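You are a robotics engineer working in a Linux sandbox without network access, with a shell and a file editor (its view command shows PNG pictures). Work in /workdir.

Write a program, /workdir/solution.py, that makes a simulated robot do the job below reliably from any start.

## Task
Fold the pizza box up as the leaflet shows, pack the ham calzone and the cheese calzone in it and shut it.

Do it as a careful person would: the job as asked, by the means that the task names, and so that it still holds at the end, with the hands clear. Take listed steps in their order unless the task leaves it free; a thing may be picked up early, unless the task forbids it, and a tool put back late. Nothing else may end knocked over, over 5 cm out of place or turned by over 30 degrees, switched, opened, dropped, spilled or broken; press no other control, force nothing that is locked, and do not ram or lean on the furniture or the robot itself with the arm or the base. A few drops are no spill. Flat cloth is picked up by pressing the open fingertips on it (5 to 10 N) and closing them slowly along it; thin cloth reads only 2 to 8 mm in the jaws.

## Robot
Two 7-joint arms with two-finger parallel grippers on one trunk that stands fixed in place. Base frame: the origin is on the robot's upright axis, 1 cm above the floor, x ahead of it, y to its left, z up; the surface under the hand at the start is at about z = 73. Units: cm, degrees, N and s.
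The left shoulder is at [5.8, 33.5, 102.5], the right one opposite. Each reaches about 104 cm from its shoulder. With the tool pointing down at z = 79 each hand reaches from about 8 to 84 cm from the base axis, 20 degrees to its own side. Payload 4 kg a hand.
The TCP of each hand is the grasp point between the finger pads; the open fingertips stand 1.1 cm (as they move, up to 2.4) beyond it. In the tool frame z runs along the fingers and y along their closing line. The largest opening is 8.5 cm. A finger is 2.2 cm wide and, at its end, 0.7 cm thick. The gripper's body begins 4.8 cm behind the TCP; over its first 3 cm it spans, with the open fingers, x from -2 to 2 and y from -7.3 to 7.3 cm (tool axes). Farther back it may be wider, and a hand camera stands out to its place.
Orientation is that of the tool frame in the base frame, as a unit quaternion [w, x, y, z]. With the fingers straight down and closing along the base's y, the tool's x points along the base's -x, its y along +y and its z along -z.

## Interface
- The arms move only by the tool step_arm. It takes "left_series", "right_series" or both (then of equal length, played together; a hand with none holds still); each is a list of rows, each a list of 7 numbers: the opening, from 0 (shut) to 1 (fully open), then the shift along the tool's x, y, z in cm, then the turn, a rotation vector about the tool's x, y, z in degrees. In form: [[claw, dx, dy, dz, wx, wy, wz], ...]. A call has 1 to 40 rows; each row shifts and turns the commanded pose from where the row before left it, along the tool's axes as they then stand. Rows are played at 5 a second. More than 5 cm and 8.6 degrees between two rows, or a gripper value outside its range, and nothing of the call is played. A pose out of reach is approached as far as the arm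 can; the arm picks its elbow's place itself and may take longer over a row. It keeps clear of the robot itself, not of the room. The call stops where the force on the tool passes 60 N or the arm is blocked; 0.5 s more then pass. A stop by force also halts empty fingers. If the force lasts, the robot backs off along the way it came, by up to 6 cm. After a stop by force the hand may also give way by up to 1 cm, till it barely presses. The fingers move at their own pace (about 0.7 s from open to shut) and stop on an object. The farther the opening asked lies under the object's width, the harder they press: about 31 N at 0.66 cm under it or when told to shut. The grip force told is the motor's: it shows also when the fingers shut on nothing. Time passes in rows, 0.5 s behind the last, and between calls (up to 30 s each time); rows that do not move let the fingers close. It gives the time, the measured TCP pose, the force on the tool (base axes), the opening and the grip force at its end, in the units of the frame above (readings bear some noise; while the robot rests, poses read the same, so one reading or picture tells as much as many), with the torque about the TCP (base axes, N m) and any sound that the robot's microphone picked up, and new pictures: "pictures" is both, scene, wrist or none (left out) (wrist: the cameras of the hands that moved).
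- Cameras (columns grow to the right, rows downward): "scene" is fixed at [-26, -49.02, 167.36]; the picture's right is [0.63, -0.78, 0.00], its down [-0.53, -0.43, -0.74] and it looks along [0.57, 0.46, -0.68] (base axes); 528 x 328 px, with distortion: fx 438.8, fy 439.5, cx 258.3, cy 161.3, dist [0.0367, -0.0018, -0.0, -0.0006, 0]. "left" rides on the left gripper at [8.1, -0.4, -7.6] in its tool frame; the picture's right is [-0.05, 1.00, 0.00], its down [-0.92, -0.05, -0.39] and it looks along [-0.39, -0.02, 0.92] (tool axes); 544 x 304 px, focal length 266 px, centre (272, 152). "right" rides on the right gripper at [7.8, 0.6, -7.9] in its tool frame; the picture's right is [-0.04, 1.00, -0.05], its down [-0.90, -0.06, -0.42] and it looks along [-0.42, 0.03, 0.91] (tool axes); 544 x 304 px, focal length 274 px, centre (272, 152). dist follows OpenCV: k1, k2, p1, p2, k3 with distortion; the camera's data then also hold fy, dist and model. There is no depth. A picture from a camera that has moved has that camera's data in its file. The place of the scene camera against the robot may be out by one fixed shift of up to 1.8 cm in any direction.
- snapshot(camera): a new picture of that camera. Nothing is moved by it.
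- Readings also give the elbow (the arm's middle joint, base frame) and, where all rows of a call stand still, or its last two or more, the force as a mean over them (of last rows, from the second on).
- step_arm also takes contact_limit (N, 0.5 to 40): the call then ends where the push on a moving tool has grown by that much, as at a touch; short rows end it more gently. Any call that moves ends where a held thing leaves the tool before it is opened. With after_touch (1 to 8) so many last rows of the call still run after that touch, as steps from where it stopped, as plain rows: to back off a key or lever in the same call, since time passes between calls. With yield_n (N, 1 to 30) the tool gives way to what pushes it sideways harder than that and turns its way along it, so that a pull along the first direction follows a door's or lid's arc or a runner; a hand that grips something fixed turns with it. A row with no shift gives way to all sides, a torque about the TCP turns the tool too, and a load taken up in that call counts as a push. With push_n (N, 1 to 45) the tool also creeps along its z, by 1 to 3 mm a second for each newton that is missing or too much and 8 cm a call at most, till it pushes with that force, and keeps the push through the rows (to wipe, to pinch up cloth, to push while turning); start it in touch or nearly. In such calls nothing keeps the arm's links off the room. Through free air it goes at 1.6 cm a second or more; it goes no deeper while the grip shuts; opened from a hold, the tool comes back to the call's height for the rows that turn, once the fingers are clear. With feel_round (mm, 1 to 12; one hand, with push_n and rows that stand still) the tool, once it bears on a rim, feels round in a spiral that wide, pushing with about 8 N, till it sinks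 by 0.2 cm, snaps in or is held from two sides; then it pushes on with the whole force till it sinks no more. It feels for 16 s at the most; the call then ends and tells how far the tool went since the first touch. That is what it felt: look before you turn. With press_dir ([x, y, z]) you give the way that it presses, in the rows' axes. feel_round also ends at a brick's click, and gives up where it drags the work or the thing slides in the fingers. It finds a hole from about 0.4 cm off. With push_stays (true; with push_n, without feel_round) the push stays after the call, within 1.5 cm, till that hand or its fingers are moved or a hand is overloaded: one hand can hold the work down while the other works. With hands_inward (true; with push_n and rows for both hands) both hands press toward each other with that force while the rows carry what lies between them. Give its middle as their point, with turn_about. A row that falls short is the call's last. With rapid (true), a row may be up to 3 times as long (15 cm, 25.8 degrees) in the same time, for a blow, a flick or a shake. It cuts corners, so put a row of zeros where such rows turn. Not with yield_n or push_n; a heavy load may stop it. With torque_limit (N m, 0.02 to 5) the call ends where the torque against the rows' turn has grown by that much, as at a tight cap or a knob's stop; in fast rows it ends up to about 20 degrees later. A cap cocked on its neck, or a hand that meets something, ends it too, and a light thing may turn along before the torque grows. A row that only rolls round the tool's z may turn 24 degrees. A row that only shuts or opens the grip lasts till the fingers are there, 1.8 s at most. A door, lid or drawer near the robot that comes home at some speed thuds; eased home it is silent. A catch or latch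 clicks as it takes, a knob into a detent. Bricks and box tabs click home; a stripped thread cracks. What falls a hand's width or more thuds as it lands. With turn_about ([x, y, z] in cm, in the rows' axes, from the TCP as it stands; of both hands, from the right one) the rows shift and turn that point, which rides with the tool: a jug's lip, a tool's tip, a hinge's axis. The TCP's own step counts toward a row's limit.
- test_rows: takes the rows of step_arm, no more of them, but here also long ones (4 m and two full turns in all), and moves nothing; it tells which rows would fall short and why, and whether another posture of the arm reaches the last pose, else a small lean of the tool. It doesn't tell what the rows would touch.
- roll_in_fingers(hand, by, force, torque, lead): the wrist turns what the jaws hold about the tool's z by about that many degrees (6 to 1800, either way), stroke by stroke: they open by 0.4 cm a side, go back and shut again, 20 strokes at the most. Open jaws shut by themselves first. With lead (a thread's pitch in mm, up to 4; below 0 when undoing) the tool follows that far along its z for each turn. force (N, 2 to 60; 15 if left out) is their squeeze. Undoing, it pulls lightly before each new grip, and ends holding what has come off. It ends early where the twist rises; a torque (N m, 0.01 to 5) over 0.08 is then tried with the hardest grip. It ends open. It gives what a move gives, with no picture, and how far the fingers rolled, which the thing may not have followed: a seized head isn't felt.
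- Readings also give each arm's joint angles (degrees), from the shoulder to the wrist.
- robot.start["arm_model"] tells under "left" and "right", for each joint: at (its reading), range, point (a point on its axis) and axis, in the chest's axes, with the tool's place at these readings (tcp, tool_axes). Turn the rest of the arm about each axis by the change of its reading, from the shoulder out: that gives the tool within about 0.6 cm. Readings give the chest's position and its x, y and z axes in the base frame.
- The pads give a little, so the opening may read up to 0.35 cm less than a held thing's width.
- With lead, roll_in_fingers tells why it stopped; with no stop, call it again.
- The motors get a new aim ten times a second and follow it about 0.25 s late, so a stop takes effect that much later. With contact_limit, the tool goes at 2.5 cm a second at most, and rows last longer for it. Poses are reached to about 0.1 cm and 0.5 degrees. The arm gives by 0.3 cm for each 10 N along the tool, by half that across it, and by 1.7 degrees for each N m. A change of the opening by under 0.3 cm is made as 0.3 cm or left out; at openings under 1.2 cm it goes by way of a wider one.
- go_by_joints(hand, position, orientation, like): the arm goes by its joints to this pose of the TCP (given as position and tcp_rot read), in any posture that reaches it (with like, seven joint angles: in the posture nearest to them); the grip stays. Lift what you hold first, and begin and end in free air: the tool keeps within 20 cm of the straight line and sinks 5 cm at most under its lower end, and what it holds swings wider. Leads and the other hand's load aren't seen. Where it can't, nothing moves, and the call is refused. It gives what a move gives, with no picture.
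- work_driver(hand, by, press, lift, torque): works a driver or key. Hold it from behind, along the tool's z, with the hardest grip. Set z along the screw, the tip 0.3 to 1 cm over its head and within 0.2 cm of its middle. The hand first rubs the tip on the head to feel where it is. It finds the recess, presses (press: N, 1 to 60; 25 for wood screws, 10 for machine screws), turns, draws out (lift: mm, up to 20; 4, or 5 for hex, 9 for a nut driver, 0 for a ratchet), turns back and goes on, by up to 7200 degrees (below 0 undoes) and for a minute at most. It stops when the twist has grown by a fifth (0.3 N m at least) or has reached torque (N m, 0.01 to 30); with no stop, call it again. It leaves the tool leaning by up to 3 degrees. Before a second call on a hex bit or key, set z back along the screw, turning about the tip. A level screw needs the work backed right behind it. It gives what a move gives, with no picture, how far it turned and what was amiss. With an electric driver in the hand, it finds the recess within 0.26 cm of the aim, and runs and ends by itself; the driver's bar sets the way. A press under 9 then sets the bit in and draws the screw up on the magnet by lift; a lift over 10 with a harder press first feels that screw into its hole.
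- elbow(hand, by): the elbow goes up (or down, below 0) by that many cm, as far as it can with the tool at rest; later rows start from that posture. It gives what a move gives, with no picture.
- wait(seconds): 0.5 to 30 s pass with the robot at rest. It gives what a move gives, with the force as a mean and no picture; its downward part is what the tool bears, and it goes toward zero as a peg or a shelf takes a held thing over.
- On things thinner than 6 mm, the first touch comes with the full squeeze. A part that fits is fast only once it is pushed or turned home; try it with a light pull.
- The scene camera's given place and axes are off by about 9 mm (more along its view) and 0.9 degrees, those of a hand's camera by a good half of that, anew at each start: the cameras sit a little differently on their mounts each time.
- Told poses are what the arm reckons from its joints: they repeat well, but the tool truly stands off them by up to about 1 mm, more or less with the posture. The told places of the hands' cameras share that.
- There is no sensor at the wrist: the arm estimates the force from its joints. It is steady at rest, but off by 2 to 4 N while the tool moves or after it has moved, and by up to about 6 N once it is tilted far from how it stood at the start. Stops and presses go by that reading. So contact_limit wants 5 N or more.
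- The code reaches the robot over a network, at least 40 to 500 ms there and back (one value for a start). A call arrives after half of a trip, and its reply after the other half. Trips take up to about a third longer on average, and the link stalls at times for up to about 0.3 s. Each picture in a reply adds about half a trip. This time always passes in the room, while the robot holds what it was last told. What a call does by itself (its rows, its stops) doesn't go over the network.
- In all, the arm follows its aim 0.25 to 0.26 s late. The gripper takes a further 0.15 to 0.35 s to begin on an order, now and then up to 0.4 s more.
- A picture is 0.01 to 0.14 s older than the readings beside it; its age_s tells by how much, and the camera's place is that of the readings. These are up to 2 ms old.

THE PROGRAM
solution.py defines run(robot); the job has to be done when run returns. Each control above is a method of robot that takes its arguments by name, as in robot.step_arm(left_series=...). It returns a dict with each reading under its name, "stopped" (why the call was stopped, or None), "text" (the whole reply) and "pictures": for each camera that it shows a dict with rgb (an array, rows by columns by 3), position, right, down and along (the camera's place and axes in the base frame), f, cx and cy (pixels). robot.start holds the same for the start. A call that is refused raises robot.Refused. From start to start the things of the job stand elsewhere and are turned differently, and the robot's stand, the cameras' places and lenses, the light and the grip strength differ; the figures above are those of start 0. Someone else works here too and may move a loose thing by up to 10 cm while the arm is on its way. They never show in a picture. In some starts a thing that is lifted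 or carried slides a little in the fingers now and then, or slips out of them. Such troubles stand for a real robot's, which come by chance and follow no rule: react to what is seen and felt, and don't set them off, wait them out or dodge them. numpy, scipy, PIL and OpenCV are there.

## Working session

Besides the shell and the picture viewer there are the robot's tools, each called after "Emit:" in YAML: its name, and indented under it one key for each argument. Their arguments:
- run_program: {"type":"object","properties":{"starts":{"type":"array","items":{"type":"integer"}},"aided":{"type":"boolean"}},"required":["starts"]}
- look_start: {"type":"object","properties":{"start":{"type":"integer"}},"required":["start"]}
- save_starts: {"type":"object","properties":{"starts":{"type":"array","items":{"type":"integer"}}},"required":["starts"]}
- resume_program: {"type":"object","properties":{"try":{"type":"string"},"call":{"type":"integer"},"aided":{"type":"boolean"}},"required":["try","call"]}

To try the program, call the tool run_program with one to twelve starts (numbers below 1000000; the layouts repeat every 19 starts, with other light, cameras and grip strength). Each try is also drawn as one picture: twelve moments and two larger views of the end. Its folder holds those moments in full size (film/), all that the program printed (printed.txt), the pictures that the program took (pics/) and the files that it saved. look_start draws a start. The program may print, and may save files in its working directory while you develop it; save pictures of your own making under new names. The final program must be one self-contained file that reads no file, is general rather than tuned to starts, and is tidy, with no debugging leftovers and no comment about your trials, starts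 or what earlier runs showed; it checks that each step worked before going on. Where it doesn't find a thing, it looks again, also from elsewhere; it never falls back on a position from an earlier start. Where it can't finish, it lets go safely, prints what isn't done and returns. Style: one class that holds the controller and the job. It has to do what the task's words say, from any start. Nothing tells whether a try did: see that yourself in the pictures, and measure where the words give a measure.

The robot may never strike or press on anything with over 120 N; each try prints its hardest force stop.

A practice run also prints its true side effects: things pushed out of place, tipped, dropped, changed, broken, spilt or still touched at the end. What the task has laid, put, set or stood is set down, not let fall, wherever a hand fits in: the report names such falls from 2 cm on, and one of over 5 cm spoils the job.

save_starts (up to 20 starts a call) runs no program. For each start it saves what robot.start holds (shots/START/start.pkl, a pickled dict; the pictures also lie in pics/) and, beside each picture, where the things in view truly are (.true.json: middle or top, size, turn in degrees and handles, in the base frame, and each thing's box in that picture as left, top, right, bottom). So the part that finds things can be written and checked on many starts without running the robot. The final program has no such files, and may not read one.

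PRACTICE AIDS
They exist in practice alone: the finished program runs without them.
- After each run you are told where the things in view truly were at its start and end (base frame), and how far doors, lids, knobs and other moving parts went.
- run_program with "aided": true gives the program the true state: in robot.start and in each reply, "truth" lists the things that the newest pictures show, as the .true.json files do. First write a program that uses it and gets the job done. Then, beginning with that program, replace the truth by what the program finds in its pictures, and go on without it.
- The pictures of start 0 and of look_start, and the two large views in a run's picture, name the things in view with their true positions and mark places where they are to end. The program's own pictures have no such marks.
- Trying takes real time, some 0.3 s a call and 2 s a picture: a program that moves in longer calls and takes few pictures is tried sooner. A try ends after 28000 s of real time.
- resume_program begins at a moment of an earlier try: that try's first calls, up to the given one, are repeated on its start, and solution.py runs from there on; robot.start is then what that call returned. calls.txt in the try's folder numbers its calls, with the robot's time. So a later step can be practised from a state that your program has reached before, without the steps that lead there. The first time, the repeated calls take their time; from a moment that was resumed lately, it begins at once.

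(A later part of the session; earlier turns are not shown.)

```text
truly, at the start (base frame, cm): pizza box middle [60.4, 13.9, 73.3], turned 9.0 degrees; ham calzone middle [70.4, -17.6, 75.4], turned -117.0 degrees; pizza box inside top [60.4, 14.1, 73.5], turned 9.0 degrees; cheese calzone middle [60.5, -12.7, 75.4], turned 69.0 degrees; baking board middle [65.1, -15.7, 73.7], turned -96.0 degrees; pizza box left back ear middle [49.2, 22.1, 73.3], turned to 0.0 degrees (shut 90.0, open 0.0); pizza box left side middle [50.7, 12.4, 73.3], turned to 0.0 degrees (shut 90.0, open 0.0); pizza box back wall middle [58.9, 23.7, 73.3], turned to -0.0 degrees (shut 90.0, open 0.0); pizza box left front ear middle [52.2, 2.5, 73.3], turned to -0.0 degrees (shut 90.0, open 0.0); pizza box inner wall middle [62.6, -0.7, 73.3], turned to 0.0 degrees (shut 90.0, open 0.0); pizza box left lid wing middle [48.7, 31.8, 73.3], turned to 0.0 degrees (shut 90.0, open 0.0); pizza box wall top middle [62.3, 1.8, 73.3], turned to 0.0 degrees (shut 90.0, open 0.0); pizza box lid middle [57.5, 32.8, 73.3], turned to 0.0 degrees (shut 90.0, open 0.0); pizza box front wall middle [61.9, 4.2, 73.3], turned to -0.0 degrees (shut 90.0, open 0.0); pizza box right back ear middle [68.6, 25.1, 73.3], turned to 0.0 degrees (shut 90.0, open 0.0); pizza box right side middle [70.1, 15.4, 73.3], turned to 0.0 degrees (shut 90.0, open 0.0)
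truly, at the end (base frame, cm): pizza box middle [63.6, 7.9, 73.3], turned 19.0 degrees; pizza box inside top [63.6, 8.1, 73.5], turned 19.0 degrees; pizza box left side middle [56.4, 5.5, 75.5], turned to 90.2 degrees (shut 90.0, open 0.0); pizza box left lid wing middle [56.6, 6.0, 76.0], turned to 87.6 degrees (shut 90.0, open 0.0); pizza box lid middle [63.4, 8.6, 77.7], turned to 92.7 degrees (shut 90.0, open 0.0); pizza box wall top middle [66.0, 1.0, 77.6], turned to 94.3 degrees (shut 90.0, open 0.0); baking board middle [65.1, -15.7, 73.7], turned -96.0 degrees; pizza box right lid wing middle [70.3, 10.6, 76.0], turned to 89.9 degrees (shut 90.0, open 0.0); pizza box lid flap middle [65.7, 1.7, 76.0], turned to 86.7 degrees (shut 90.0, open 0.0); pizza box front wall middle [66.1, 0.6, 75.5], turned to 89.3 degrees (shut 90.0, open 0.0); pizza box inner wall middle [65.9, 1.3, 75.5], turned to 84.7 degrees (shut 90.0, open 0.0); pizza box right side middle [70.9, 10.4, 75.5], turned to 89.7 degrees (shut 90.0, open 0.0); pizza box back wall middle [61.1, 15.3, 75.5], turned to 87.0 degrees (shut 90.0, open 0.0)
truly, parts that move: pizza box left back ear turns from 90 (shut) to 0 (open) degrees: 0 at the start, -78.6 to 155.8 on the way, 89.4 at the end; pizza box left side turns from 90 (shut) to 0 (open) degrees: 0 at the start, 0 to 160.8 on the way, 90.2 at the end; pizza box back wall turns from 90 (shut) to 0 (open) degrees: -0 at the start, -0.1 to 90.6 on the way, 87 at the end; pizza box left front ear turns from 90 (shut) to 0 (open) degrees: -0 at the start, -78.7 to 152.2 on the way, 89.5 at the end; pizza box inner wall turns from 90 (shut) to 0 (open) degrees: 0 at the start, -2.7 to 110.2 on the way, 84.7 at the end; pizza box left lid wing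 turns from 90 (shut) to 0 (open) degrees: 0 at the start, 0 to 157.7 on the way, 87.6 at the end; pizza box wall top turns from 90 (shut) to 0 (open) degrees: 0 at the start, 0 to 98.1 on the way, 94.3 at the end; pizza box lid turns from 90 (shut) to 0 (open) degrees: 0 at the start, -11.9 to 92.7 on the way, 92.7 at the end

start 90: the program ran to its end; ended at 1269 s after 463 calls; force stops 0; side effects: none; picture: runs/085_start90/film.png
truly, at the start (base frame, cm): pizza box middle [52.1, 37.0, 74.9], turned -87.0 degrees; ham calzone middle [56.0, 7.6, 77.0], turned 169.0 degrees; pizza box inside top [52.3, 37.0, 75.0], turned -87.0 degrees; cheese calzone middle [59.8, 17.0, 77.0], turned 32.0 degrees; pizza box left front ear middle [41.7, 46.4, 74.9], turned to -0.0 degrees (shut 90.0, open 0.0); pizza box left side middle [51.7, 46.8, 74.9], turned to 0.0 degrees (shut 90.0, open 0.0); pizza box front wall middle [42.3, 36.6, 74.9], turned to -0.0 degrees (shut 90.0, open 0.0); pizza box wall top middle [39.8, 36.5, 74.9], turned to -0.0 degrees (shut 90.0, open 0.0); pizza box left back ear middle [61.4, 47.2, 74.9], turned to 0.0 degrees (shut 90.0, open 0.0); pizza box inner wall middle [37.4, 36.4, 74.9], turned to -0.0 degrees (shut 90.0, open 0.0); pizza box back wall middle [61.9, 37.4, 74.9], turned to -0.0 degrees (shut 90.0, open 0.0); pizza box right front ear middle [42.5, 26.8, 74.9], turned to -0.0 degrees (shut 90.0, open 0.0); pizza box right side middle [52.6, 27.2, 74.9], turned to 0.0 degrees (shut 90.0, open 0.0); pizza box left lid wing middle [71.1, 46.7, 74.9], turned to 0.0 degrees (shut 90.0, open 0.0); pizza box right back ear middle [62.3, 27.6, 74.9], turned to 0.0 degrees (shut 90.0, open 0.0); pizza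 box lid middle [71.2, 37.8, 74.9], turned to -0.0 degrees (shut 90.0, open 0.0)
truly, at the end (base frame, cm): pizza box inside top [54.3, 42.7, 75.0], turned 164.0 degrees; pizza box lid middle [54.2, 42.1, 79.3], turned to 92.1 degrees (shut 90.0, open 0.0); pizza box wall top middle [56.4, 49.9, 79.2], turned to 80.5 degrees (shut 90.0, open 0.0); pizza box right lid wing middle [47.3, 44.4, 77.7], turned to 87.2 degrees (shut 90.0, open 0.0); pizza box right side middle [47.0, 44.9, 77.0], turned to 88.9 degrees (shut 90.0, open 0.0); pizza box lid flap middle [56.2, 49.1, 77.7], turned to 87.2 degrees (shut 90.0, open 0.0); pizza box inner wall middle [56.3, 49.5, 77.2], turned to 98.5 degrees (shut 90.0, open 0.0); pizza box front wall middle [56.5, 50.2, 77.0], turned to 89.4 degrees (shut 90.0, open 0.0); pizza box back wall middle [52.2, 35.3, 77.0], turned to 86.9 degrees (shut 90.0, open 0.0); pizza box left lid wing middle [61.2, 40.4, 77.7], turned to 87.8 degrees (shut 90.0, open 0.0); pizza box left side middle [61.7, 40.7, 77.0], turned to 89.9 degrees (shut 90.0, open 0.0); baking board middle [56.7, 12.9, 75.3], turned 156.0 degrees
truly, parts that move: pizza box left front ear turns from 90 (shut) to 0 (open) degrees: -0 at the start, -78.9 to 149.2 on the way, 89.5 at the end; pizza box left side turns from 90 (shut) to 0 (open) degrees: 0 at the start, 0 to 161 on the way, 89.9 at the end; pizza box front wall turns from 90 (shut) to 0 (open) degrees: -0 at the start, -0.1 to 90.6 on the way, 89.4 at the end; pizza box wall top turns from 90 (shut) to 0 (open) degrees: -0 at the start, -0 to 97.9 on the way, 80.5 at the end; pizza box left back ear turns from 90 (shut) to 0 (open) degrees: 0 at the start, -78.9 to 153.9 on the way, 89.3 at the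 end; pizza box inner wall turns from 90 (shut) to 0 (open) degrees: -0 at the start, -0 to 111.3 on the way, 98.5 at the end; pizza box back wall turns from 90 (shut) to 0 (open) degrees: -0 at the start, -0.1 to 90.6 on the way, 86.9 at the end; pizza box right front ear turns from 90 (shut) to 0 (open) degrees: -0 at the start, -73.9 to 154.5 on the way, 89.5 at the end

start 91: the program ran to its end; ended at 1210 s after 443 calls; force stops 0; side effects: none; picture: runs/085_start91/film.png
truly, at the start (base frame, cm): pizza box middle [61.4, 24.6, 73.4], turned -48.0 degrees; ham calzone middle [75.0, 2.5, 75.5], turned 154.0 degrees; pizza box inside top [61.5, 24.7, 73.5], turned -48.0 degrees; cheese calzone middle [82.5, 7.9, 75.5], turned -48.0 degrees; pizza box left front ear middle [47.4, 25.3, 73.4], turned to -0.0 degrees (shut 90.0, open 0.0); pizza box left side middle [54.9, 32.0, 73.4], turned to 0.0 degrees (shut 90.0, open 0.0); pizza box front wall middle [54.0, 18.1, 73.4], turned to -0.0 degrees (shut 90.0, open 0.0); pizza box wall top middle [52.2, 16.4, 73.4], turned to -0.0 degrees (shut 90.0, open 0.0); pizza box inner wall middle [50.3, 14.8, 73.4], turned to -0.0 degrees (shut 90.0, open 0.0); pizza box left back ear middle [62.2, 38.4, 73.4], turned to 0.0 degrees (shut 90.0, open 0.0); pizza box right front ear middle [60.4, 10.6, 73.4], turned to -0.0 degrees (shut 90.0, open 0.0); pizza box back wall middle [68.7, 31.1, 73.4], turned to -0.0 degrees (shut 90.0, open 0.0); pizza box right side middle [67.9, 17.3, 73.4], turned to 0.0 degrees (shut 90.0, open 0.0); baking board middle [79.5, 4.7, 73.7], turned 96.0 degrees; pizza box left lid wing middle [70.0, 44.1, 73.4], turned to 0.0 degrees (shut 90.0, open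 0.0); pizza box right back ear middle [75.2, 23.8, 73.4], turned to 0.0 degrees (shut 90.0, open 0.0)
truly, at the end (base frame, cm): pizza box middle [62.8, 23.2, 73.4], turned 85.0 degrees; ham calzone middle [62.1, 20.4, 74.8], turned 177.0 degrees; pizza box inside top [62.6, 23.2, 73.5], turned 85.0 degrees; cheese calzone middle [62.9, 26.3, 74.8], turned 176.0 degrees; pizza box lid flap middle [41.3, 24.9, 87.2], turned to 46.9 degrees (shut 90.0, open 0.0); pizza box lid middle [46.3, 24.5, 80.5], turned to 16.3 degrees (shut 90.0, open 0.0); pizza box left lid wing middle [46.7, 17.1, 81.8], turned to 84.1 degrees (shut 90.0, open 0.0); pizza box right lid wing middle [47.8, 31.6, 81.9], turned to 90.1 degrees (shut 90.0, open 0.0); pizza box back wall middle [53.2, 23.9, 74.4], turned to 28.5 degrees (shut 90.0, open 0.0); pizza box left back ear middle [54.8, 18.6, 75.5], turned to 83.2 degrees (shut 90.0, open 0.0); pizza box right back ear middle [55.7, 29.0, 75.5], turned to 85.4 degrees (shut 90.0, open 0.0); pizza box left side middle [62.2, 15.5, 75.6], turned to 89.6 degrees (shut 90.0, open 0.0); pizza box right side middle [63.4, 30.8, 75.6], turned to 89.8 degrees (shut 90.0, open 0.0); pizza box wall top middle [70.1, 22.6, 77.7], turned to 94.0 degrees (shut 90.0, open 0.0); pizza box inner wall middle [69.7, 22.6, 75.5], turned to 85.0 degrees (shut 90.0, open 0.0); pizza box front wall middle [70.4, 22.6, 75.6], turned to 89.3 degrees (shut 90.0, open 0.0)
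truly, parts that move: pizza box left front ear turns from 90 (shut) to 0 (open) degrees: -0 at the start, -78.9 to 149.4 on the way, 89.5 at the end; pizza box left side turns from 90 (shut) to 0 (open) degrees: 0 at the start, 0 to 161.1 on the way, 89.6 at the end; pizza box front wall turns from 90 (shut) to 0 (open) degrees: -0 at the start, -0 to 90.7 on the way, 89.3 at the end; pizza box wall top turns from 90 (shut) to 0 (open) degrees: -0 at the start, -0.1 to 98 on the way, 94 at the end; pizza box inner wall turns from 90 (shut) to 0 (open) degrees: -0 at the start, -0 to 110.6 on the way, 85 at the end; pizza box left back ear turns from 90 (shut) to 0 (open) degrees: 0 at the start, -78.9 to 153.3 on the way, 83.2 at the end; pizza box right front ear turns from 90 (shut) to 0 (open) degrees: -0 at the start, -74.7 to 151.7 on the way, 89.5 at the end; pizza box back wall turns from 90 (shut) to 0 (open) degrees: -0 at the start, -0.1 to 90.6 on the way, 28.5 at the end
  return _nanquantile_unchecked(
solution.py:1190: RuntimeWarning: All-NaN slice encountered
  np.exp(colours @ BRIGHTER - np.nanmedian(table @ BRIGHTER)))
```

```bash
cd /workdir; for d in runs/085_*; do echo "--- $d $(tail -1 $d/log.txt | cut -c1-100)"; grep '^!!' $d/log.txt | cut -c1-150; done
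```

```text
--- runs/085_start73 DONE 423 1184.2 BW=98/87 LID=83/92 FL=60/87
!! 34 the work is out of reach < perform perform take_places
--- runs/085_start74 !! 431 a calzone is not where it was < pack_one pack_one
!! 370 a calzone is not where it was < pack_one pack_one
!! 411 a calzone is not where it was < pack_one pack_one
!! 421 a calzone is not where it was < pack_one pack_one
!! 431 a calzone is not where it was < pack_one pack_one
--- runs/085_start75 DONE 408 1275.4 BW=102/87 LID=81/93 FL=90/86
!! 36 the work is out of reach < perform perform take_places
--- runs/085_start76 DONE 392 1062.8 BW=98/87 LID=83/92 FL=55/87
--- runs/085_start78 DONE 449 1300.5 BW=89/87 LID=93/92 FL=90/87
--- runs/085_start79 
--- runs/085_start80 DONE 447 1237.9 BW=102/87 LID=81/93 FL=90/87
--- runs/085_start82 DONE 425 1137.6 LID=83/92 FL=59/87
!! 13 the box is not where it was < survey survey perform perform track_box track_box
!! 332 the right hand finds no free way < pack_one pack_one take_places travel
!! 372 the fingers do not fit round a calzone < pack_one pack_one take_softly
--- runs/085_start83 
!! 389 the fingers get no hold of a calzone < pack_one pack_one take_softly
--- runs/085_start85 DONE 413 1162.1 LID=93/93 FL=90/87
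--- runs/085_start90 DONE 463 1269.0 WT=90/80 IW=90/98 BW=88/87 LID=93/92 FL=90/87
!! 37 the work is out of reach < perform perform take_places
!! 370 a calzone is not where it was < pack_one pack_one
--- runs/085_start91 DONE 443 1209.6 BW=88/28 LID=89/16 FL=90/47
!! 37 the work is out of reach < perform perform take_places
!! 418 the box is not where it was < perform perform track_box track_box
```

```bash
cd /workdir; tail -n 12 runs/085_start79/log.txt; echo ------; tail -n 12 runs/085_start83/log.txt; echo -----; tail -n 12 runs/085_start91/log.txt; echo ----; tail -n 12 runs/085_start74/log.txt; wc src/*.py
```

```text
  File "solution.py", line 1676, in main
    s.do_job(); log('DONE',s.robot.n,s.reading['t'],s.ferr(['back','lid','flap']))
  File "solution.py", line 1548, in do_job
    self.shut()
  File "solution.py", line 1530, in shut
    if self.find_calzones(self.look(HANDS, self.to_base(-2 * Y), 40), self.to_base(Z * CARD), 12):
  File "solution.py", line 952, in look
    self.stand_aside(OTHER[plan.hand], np.vstack([plan.balls, plan.balls + target - plan.poses[0][0]]), 9)
  File "solution.py", line 475, in stand_aside
    raise RuntimeError(f"the {hand} hand finds no room to stand aside")
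RuntimeError: the right hand finds no room to stand aside

------
  File "solution.py", line 1676, in main
    s.do_job(); log('DONE',s.robot.n,s.reading['t'],s.ferr(['back','lid','flap']))
  File "solution.py", line 1548, in do_job
    self.shut()
  File "solution.py", line 1530, in shut
    if self.find_calzones(self.look(HANDS, self.to_base(-2 * Y), 40), self.to_base(Z * CARD), 12):
  File "solution.py", line 952, in look
    self.stand_aside(OTHER[plan.hand], np.vstack([plan.balls, plan.balls + target - plan.poses[0][0]]), 9)
  File "solution.py", line 475, in stand_aside
    raise RuntimeError(f"the {hand} hand finds no room to stand aside")
RuntimeError: the left hand finds no room to stand aside

-----
377 pack [82.5  7.9 74.2] 312 2.9 l c6.8 l27 spin140 h5.6
  inspect 403 0.72 err[ 0.2 -0.   0.3] 
405 slide_box [64.8 23.6 91.8] l c1.0 lean 0 
  inspect 416 0.67 err[   2.9  -43.4 -148.9] 
416 shut_lid  l c9.6 lean 1 
  track 418 0.49 moved[0. 0. 0.] err[   2.9  -43.4 -148.9]
!! 418 the box is not where it was < perform perform track_box track_box
  inspect 422 0.68 err[-38.5 -15.8 -91.8] BW=89/46 LID=89/23 FL=90/55
424 shut_lid  r c9.9 lean 1 
  track 426 0.91 moved[-1.2 -0.5  1.1] err[-40.  -15.5 -90.8]
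  inspect 443 0.78 err[-37.  -15.2 -84.4] BW=88/28 LID=89/16 FL=90/47
DONE 443 1209.6 BW=88/28 LID=89/16 FL=90/47
----
!! 370 a calzone is not where it was < pack_one pack_one
  inspect 374 0.83 err[ 0.  -0.1 -0.1] 
376 pack [74.2 -4.2 75.4] 324 2.9 l c5.3 l18 spin-53 h5.6
  inspect 403 0.79 err[ 0.1  0.  -0. ] 
407 pack [74.3 -4.  75.4] 321 2.9 l c5.5 l18 spin-50 h5.6
!! 411 a calzone is not where it was < pack_one pack_one
  inspect 415 0.81 err[ 0.  -0.1 -0.1] 
417 pack [74.2 -3.8 75.4] 324 2.9 l c5.2 l18 spin-53 h5.6
!! 421 a calzone is not where it was < pack_one pack_one
  inspect 425 0.84 err[-0.  -0.  -0.1] 
427 pack [74.4 -3.9 75.4] 321 2.9 l c5.3 l18 spin-50 h5.6
!! 431 a calzone is not where it was < pack_one pack_one
  126   850  5860 src/00_head.py
   19   135  1218 src/10_init.py
  339  2301 19638 src/20_motion.py
  149  1068  8866 src/30_box.py
  263  2127 16149 src/40_fold.py
  232  1696 14195 src/50_see.py
  115   961  7890 src/60_room.py
  318  1968 17717 src/70_job.py
 1561 11106 91533 total
```

```bash
cd /workdir; cat src/70_job.py
```

```text
    # ---- Packing ----

    @staticmethod
    def rim_of(place, yaw):
        return place + CALZONE @ turn(Z, -yaw)

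    def carry_poses(self, calzone, berth, grip, spin, high):
        """The calzone's places and yaws on its way into the box, and the poses of the hand that holds it."""
        start, goal = calzone.place, self.to_base(berth + Z * 0.1)
        level = max(self.table + high, start[2] + 4.5)
        aloft = [(np.r_[(start + (goal - start) * part)[:2], level], part) for part in np.linspace(0, 1, 7)]
        way = [(place, calzone.yaw + spin * part) for place, part in
               [(start + Z * 9, 0), (start, 0), *aloft, (goal + Z * 4, 1), (goal, 1)]]
        tips = (np.clip(4 * grip[0, 2], -0.6, 0.6), 0, 0.2 + abs(grip[2, :2]) @ (FINGER_WIDTH / 2, 2.4))
        return way, [self.jaws(self.to_box(place + turn(Z, yaw) @ tips), turn(Z, yaw - self.box[2]) @ grip, 4.5)[:2]
                     for place, yaw in way]

    def plan_carry(self, calzone, berth, others):
        """Plans a grip across the calzone and a way into the box that touches neither card nor other food."""
        food = np.reshape([self.rim_of(other.place, other.yaw) for other in others], (-1, 3))
        card, strokes = self.to_base(self.card_points(self.folds)), []
        for heading, lean, yaw, high in product((0, 180), range(-36, 37, 9), (90, 270), (5.6, 22)):
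            spin = (self.box[2] + yaw - calzone.yaw + 180) % 360 - 180
            tag = attitude(heading, lean), spin, high
            way, poses = self.carry_poses(calzone, berth, *tag)
            balls = np.array([place + HAND_BALLS[:, :3] @ axes.T for place, axes in poses])
            swept = np.vstack([self.rim_of(*each) for each in way[2:-2]])
            if min(self.gap(balls, np.vstack([card, food + Z * 2]), 0.6, first=2).min(), norm(swept[:, None] - card).min() - 1) > 0:
                strokes.append((poses, abs(lean) / 10 + abs(spin) / 120 + high / 4, tag))
        plan = self.plan_solo(strokes)
        fingers = calzone.place + np.outer((-3.4, 3.4), turn(Z, calzone.yaw) @ Y)
        plan.cost += 10 * max(0, 2 - norm(fingers[:, None] - food).min(initial=9))
        plan.calzone, plan.berth = calzone, berth
        return plan

    def plan_packing(self):
        """Prefers the nearer calzone and the farther berth, so that neither calzone passes over the other."""
        def rank(plan):
            start = self.to_box(plan.calzone.place)
            return plan.cost + norm(start) / 2 - norm(start - plan.berth) / 4

        return min((self.plan_carry(calzone, berth, [other for other in self.packed + self.loose if other is not calzone])
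                    for calzone, berth in product(self.loose, self.berths or BERTHS)), key=rank)

    def take_softly(self, hand, place, axes):
        """Sets the fingertips down beside the calzone, which is widest at its foot, and lifts it with the least squeeze."""
        self.descend(hand, (place + Z * 3, axes))
        if self.touches(hand, (place + Z * 0.3, axes), 0.3):
            raise RuntimeError("the fingers do not fit round a calzone")
        self.set_jaws(hand, 5.4)
        any(self.touches(hand, (place - Z * deep, axes), 0.08) for deep in (0.9, 1.8))
        self.gripping, place = hand, self.aim[hand][0] + Z * 0.22
        for width in (4.44, 4.3, 4.16):
            for slack in (0.96, 0.64, 0.32, 0):
                self.glide(hand, [(place, axes, width + slack)])
            any(self.glide(hand, [(place + Z * 0.8, axes)], pace=0.15) for _ in range(3))
            if np.mean([self.robot.wait(seconds=0.5)[hand + "_finger_force"] for _ in range(4)]) > 0.7:
                return
            self.touches(hand, (place + Z * 0.1, axes), 0.15)
        raise RuntimeError("the fingers get no hold of a calzone")

    def pack_one(self, plan):
        self.take_places(plan)
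        hand, calzone, (grip, spin, high) = plan.hand, plan.calzone, plan.tag
        self.set_jaws(hand, 6.1)
        view, perched = self.view(hand), calzone.place[2] > self.table + PERCHED
        near = self.find_perched(view, calzone.place) if perched else self.find_calzones(view, calzone.place, 2.5)
        if not near or cos(near[0].yaw - calzone.yaw) < 0.96:
            raise RuntimeError("a calzone is not where it was")
        spin += (calzone.yaw - near[0].yaw + 180) % 360 - 180
        _, grasp, *way, goal = self.carry_poses(near[0], plan.berth, grip, spin, high)[1]
        self.take_softly(hand, *grasp)
        while not self.glide(hand, way, pace=1):
            self.slipped_at = self.pose(hand)[0] - Z * 4
            way = way[np.argmin([norm(place - self.pose(hand)[0]) for place, _ in way]):]
        self.touches(hand, goal, 0.3)
        self.let_go()
        self.glide(hand, way[-1:], pace=1)

    def draw_nearer(self):
        """Draws the nearest calzone over the board with a finger if it lies too far off to be taken. Returns whether it did."""
        def distance(calzone):
            return min(norm((calzone.place - shoulder)[:2]) for shoulder in self.shoulder.values())

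        calzone = min(self.loose, key=distance)
        if distance(calzone) < 73 or self.plan_packing().cost < AWKWARD:
            return False
        middle = min(self.patches, key=lambda patch: norm(patch - calzone.place), default=calzone.place)
        start, rim = self.to_box(calzone.place), self.to_box(self.rim_of(calzone.place, calzone.yaw))
        pull = (self.to_box(middle - 4 * X) - start) * (1, 1, 0)
        back = start - unit(pull) * ((start - rim) @ unit(pull)).max()
        points = [back + pull * part - unit(pull) * gap + Z * high
                  for part, gap, high in ((0, 2, 8), (0, 2, 0.5), (1, 0, 0.5), (1, 2, 0.5), (1, 2, 8))]
        plan = self.plan_solo([([self.finger(point, axes, unit(pull)) for point in points], cost, None)
                               for axes, cost in attitudes(bearing(pull) + np.array([90, 270]), range(0, 360, 30), (14, 28, 40))])
        if plan.cost < np.inf:
            self.take_places(plan)
            self.descend(plan.hand, *plan.poses[1:])
        return plan.cost < np.inf

    def loose_calzones(self, wanted):
        """Looks where food fell or lay, and then all over the table, for calzones outside the box."""
        if self.slipped_at is not None:
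            perched = self.find_perched(self.look(HANDS, self.slipped_at, 28), self.slipped_at)
            if perched:
                return perched
            self.slipped_at = None
        for headings in (None, (0, 180), (90, 270)):
            if headings:
                self.find_food([self.look(HANDS, self.table_middle, 52, headings)])
            found = []
            for patch in self.patches:
                view = self.look(HANDS, patch, 34)
                self.find_food([view])
                for calzone in self.find_calzones(view, patch, 16):
                    calzone.place[2] -= BOARD * (self.distance(calzone.place, "board") > 0)
                    outside = abs(self.to_box(calzone.place)[:2]).max() > HALF and self.on_table(calzone.place)
                    if outside and all(norm(calzone.place - other.place) > 4 for other in found):
                        found.append(calzone)
            if len(found) >= wanted or found and headings:
                return sorted(found, key=lambda calzone: -calzone.score)[:wanted]
        raise RuntimeError("a calzone cannot be found")

    def pack(self):
        """Brings each calzone to a berth in the box; one that has fallen across both berths is laid anew first."""
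        trouble = "they do not come to lie in the box"
        for _ in range(12):
            self.packed = self.find_calzones(self.inspect(), self.to_base(Z * CARD), 6)
            if len(self.packed) > 1:
                return
            rims = [self.to_box(self.rim_of(each.place, each.yaw)) for each in self.packed]
            self.berths = [berth for berth in BERTHS if all((rim[:, 0] * np.sign(berth[0])).max() < 0.1 for rim in rims)]
            try:
                self.loose = self.loose_calzones(2 - len(self.packed)) if self.berths else self.packed
                if not (self.berths and (self.draw_nearer() or self.make_reachable(["pack"], ["shut"]))):
                    self.pack_one(self.plan_packing())
            except RuntimeError as error:
                trouble = self.note(error)
        raise RuntimeError(f"the calzones are not packed: {trouble}")

    # ---- The job ----

    def survey(self, pictures):
        """Finds the blank and the room, and calibrates the hand cameras on the blank and on a touch of it."""
        views = [self.view(camera, pictures.get(camera)) for camera in (*HANDS, "scene")]
        if not any(self.search_box(some, calibrate=True, table_doubt=1) for some in (views[:2], views[2:])):
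            raise RuntimeError("the blank cannot be found")
        left, wall = self.find_wall(views[:1] if pictures else views)
        self.obstacles = {"wall": np.array([wall]), "unexplored": np.array([(*Z, self.table + STOVE_HEIGHT)])}
        self.table_middle = self.to_base((0, 0, 0)) + turn(Z, left) @ (self.box[:2] @ wall[:2] - wall[3] - 34, -6, 0)
        views = [self.look(["left"], self.table_middle, 52, [left + angle]) for angle in (90, 0)]
        if self.fit_box(views, calibrate=True, table_doubt=1) < 0.75:
            raise RuntimeError("the blank does not lie still")
        self.find_room(views)
        views += [self.look(["left"], self.to_base((0, 6, 0)), 36, (-30, 0)), self.look(["right"], self.to_base((0, 6, 0)), 36)]
        self.perform(self.touch_blank())
        if self.fit_box(views, calibrate=True) < 0.75 or min(self.fit_box([view]) for view in views[::-1]) < 0.65:
            raise RuntimeError("the blank does not lie still")
        self.find_room(views)

    def touch_blank(self):
        """Feels how high the table is."""
        strokes = [([self.finger((0, y, high), attitude(heading)) for high in (10, -1.5)], abs(y) / 10, None)
                   for heading, y in product(range(0, 360, 45), (-5, 0, 10, 20)) if self.on_table(self.to_base((0, y, 0)), 2)]
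        plan = self.plan_solo(strokes)
        hand, _ = yield plan
        place, axes = plan.poses[1]
        self.glide(hand, [(place + Z * 3.5, axes)])
        if self.glide(hand, [(place, axes)], pace=0.15, contact_limit=6):
            raise RuntimeError("the finger does not reach the table")
        self.table = self.pose(hand)[0][2] - TIP - CARD

    def step(self, name):
        steps = {"top": self.crease_top, "front": self.raise_front, "inner": self.roll_inner_wall,
                 "flap": self.raise_flap, "back": self.crease_back, "lid": self.raise_back,
                 "pack": lambda: iter([self.plan_packing()]), "shut": self.shut_lid}
        for sx in (-1, 1):
            steps |= {f"side{sx}": partial(self.raise_side, sx), f"wing{sx}": partial(self.raise_wing, sx)}
            steps |= {f"ear{sx}{sy}": partial(self.turn_ear, sx, sy) for sy in (-1, 1)}
        return steps[name]()

    def perform(self, step, plan=None):
        plan = plan or next(step)
        self.take_places(plan)
        self.track_box(HANDS if plan.pin else [plan.hand])
        with suppress(StopIteration):
            step.send((plan.hand, plan.tag))
        self.free_hands()

    def after(self, name):
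        """The fold angles that a step is expected to leave."""
        if name not in RESTS:
            return dict.fromkeys(self.folds, 90.0) if name == "shut" else self.folds
        return self.folds | {name: RESTS[name]} | FOLLOWERS.get(name, {})

    def effort(self, due, later, box, limit=np.inf):
        """How awkward the steps that are due, and a little the later ones, would be with the box at this pose."""
        kept, self.box, effort = (self.box, self.folds), box, 0
        for name in due + later:
            if effort < limit:
                cost, self.folds = next(self.step(name)).cost, self.after(name)
                effort = max(effort, cost) if name in due else effort + np.clip(cost - AWKWARD + 1, 0, 1)
        self.box, self.folds = kept
        return effort

    def slides(self, spot):
        """Yields ways to slide the box, with their tolls: short ones first that bring a box point in easy reach."""
        card = np.vstack([along_line(outline, 3) for outline in self.panels(self.folds).values()])
        middle = np.array([(0, (card[:, 1].min() + card[:, 1].max()) / 2, 0)])
        moves = np.moveaxis(np.mgrid[-30:17:2, -36:25:2, -220:221:10], 0, -1)
        boxes = self.box + moves + self.to_base(middle) - self.spread(self.box + moves * Z, middle)[..., 0, :]
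        points = self.spread(boxes, card)
        clearances = self.distance(points).min(-1)
        free = (clearances > 1.2) & self.on_table(self.spread(boxes, np.array([(0, -3, 0), (0, 7, 0)])), 4).all(-1)
        steps = norm(np.moveaxis(np.mgrid[-1:2, -1:2, -1:2], 0, -1)) * 0.06
        tolls = np.where(moves.any(-1), 99.0, 0)
        for _ in range(45):
            onward = grey_erosion(tolls, structure=-steps, mode="nearest") + np.maximum(3 - clearances, 0) / 30
            tolls = np.where(free, np.minimum(tolls, onward), tolls)
        reach = np.max([norm((self.spread(boxes, spot[None]) - self.shoulder[hand])[..., 0, :2]) for hand in HANDS], 0)
        ranks = tolls + np.maximum(reach - 60, 0) / 4 + np.maximum(5 - clearances, 0) / 2 + 12 * (~self.on_table(points)).mean(-1)
        padded = np.pad(tolls, 1, constant_values=99)
        while ranks.min() < 99:
            cells = [np.unravel_index(ranks.argmin(), ranks.shape)]
            while tolls[cells[-1]]:
                near = padded[tuple(slice(i, i + 3) for i in cells[-1])] + np.where(steps, steps, 99)
                cells.append(tuple(np.add(cells[-1], np.unravel_index(near.argmin(), near.shape)) - 1))
            yield np.array([boxes[cell] for cell in cells[::-1]]), tolls[cells[0]]
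            ranks += 2 * np.exp(-norm((moves - moves[cells[0]]) / (5, 5, 20)) ** 2)

    def make_reachable(self, due, later):
        """Slides the box to a better place if a step that is due would be awkward where it lies. Returns whether it did."""
        if self.effort(due, [], self.box) < AWKWARD:
            return False
        self.find_food([self.look(HANDS, patch, 40) for patch in self.patches or [self.table_middle]])
        best, best_way = self.effort(due, later, self.box), None
        spot = Y * (-3 if due[0] in TRAY_STEPS else 17 if due[0] in LID_STEPS[:3] else 3)
        for tries, (way, toll) in enumerate(self.slides(spot)):
            if tries > (12 if best < AWKWARD else 50):
                break
            if next(self.slide_box(way)).cost < AWKWARD:
                effort = self.effort(due, later, way[-1], best - toll) + toll
                if effort < best:
                    best, best_way = effort, way
        if best_way is not None:
            self.perform(self.slide_box(best_way))
            self.inspect()
        return best_way is not None

    def fold(self, stage):
        """Folds the creases of one stage, the handiest first, until all are seen to stand."""
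        trouble = "it springs back too far"
        for attempts_left in range(7, -1, -1):
            todo = [name for name, (_, least) in stage.items() if self.folds[name] < least]
            if not todo:
                return
            if not attempts_left:
                raise RuntimeError(f"the box is not folded ({', '.join(todo)}): {trouble}")
            phase = TRAY_STEPS if todo[0] in TRAY_STEPS else LID_STEPS
            later = phase[phase.index(list(stage)[-1]) + 1:]
            try:
                if max(self.folds["side-1"], self.folds["side1"]) > 70:
                    self.make_reachable(todo, later)
                while todo:
                    steps = {name: self.step(name) for name in todo}
                    plans = {name: next(step) for name, step in steps.items()}
                    name = min(plans, key=lambda each: plans[each].cost)
                    self.perform(steps[name], plans[name])
                    self.folds = self.after(name)
                    todo.remove(name)
            except RuntimeError as error:
                trouble = self.note(error)
            self.inspect(stage)

    def shut(self):
        """Shuts the lid, and tries anew as long as a calzone can be seen or the lid stands ajar."""
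        opened = self.folds
        for _ in range(5):
            trouble = None
            try:
                self.make_reachable(["shut"], [])
                self.perform(self.step("shut"))
            except RuntimeError as error:
                trouble = self.note(error)
            self.folds = dict(opened)
            if self.find_calzones(self.look(HANDS, self.to_base(-2 * Y), 40), self.to_base(Z * CARD), 12):
                self.inspect(["lid"])
                continue
            self.folds = self.after("shut")
            self.inspect(["shut"])
            if not trouble and self.folds["back"] + self.folds["lid"] > 172:
                return
        raise RuntimeError(f"the lid is not shut: {trouble or 'it springs open'}")

    def do_job(self):
        try:
            self.survey(self.robot.start["pictures"])
        except RuntimeError as error:
            self.note(error)
            self.survey({})
        for stage in STAGES:
            self.fold(stage)
        self.pack()
        self.shut()

    def note(self, error):
        return error


def run(robot):
    packer = PizzaBoxPacker(robot)
    try:
        packer.do_job()
    except (RuntimeError, robot.Refused) as error:
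        print(f"The job is not done: {error}.")
        with suppress(RuntimeError, robot.Refused):
            packer.free_hands()
```

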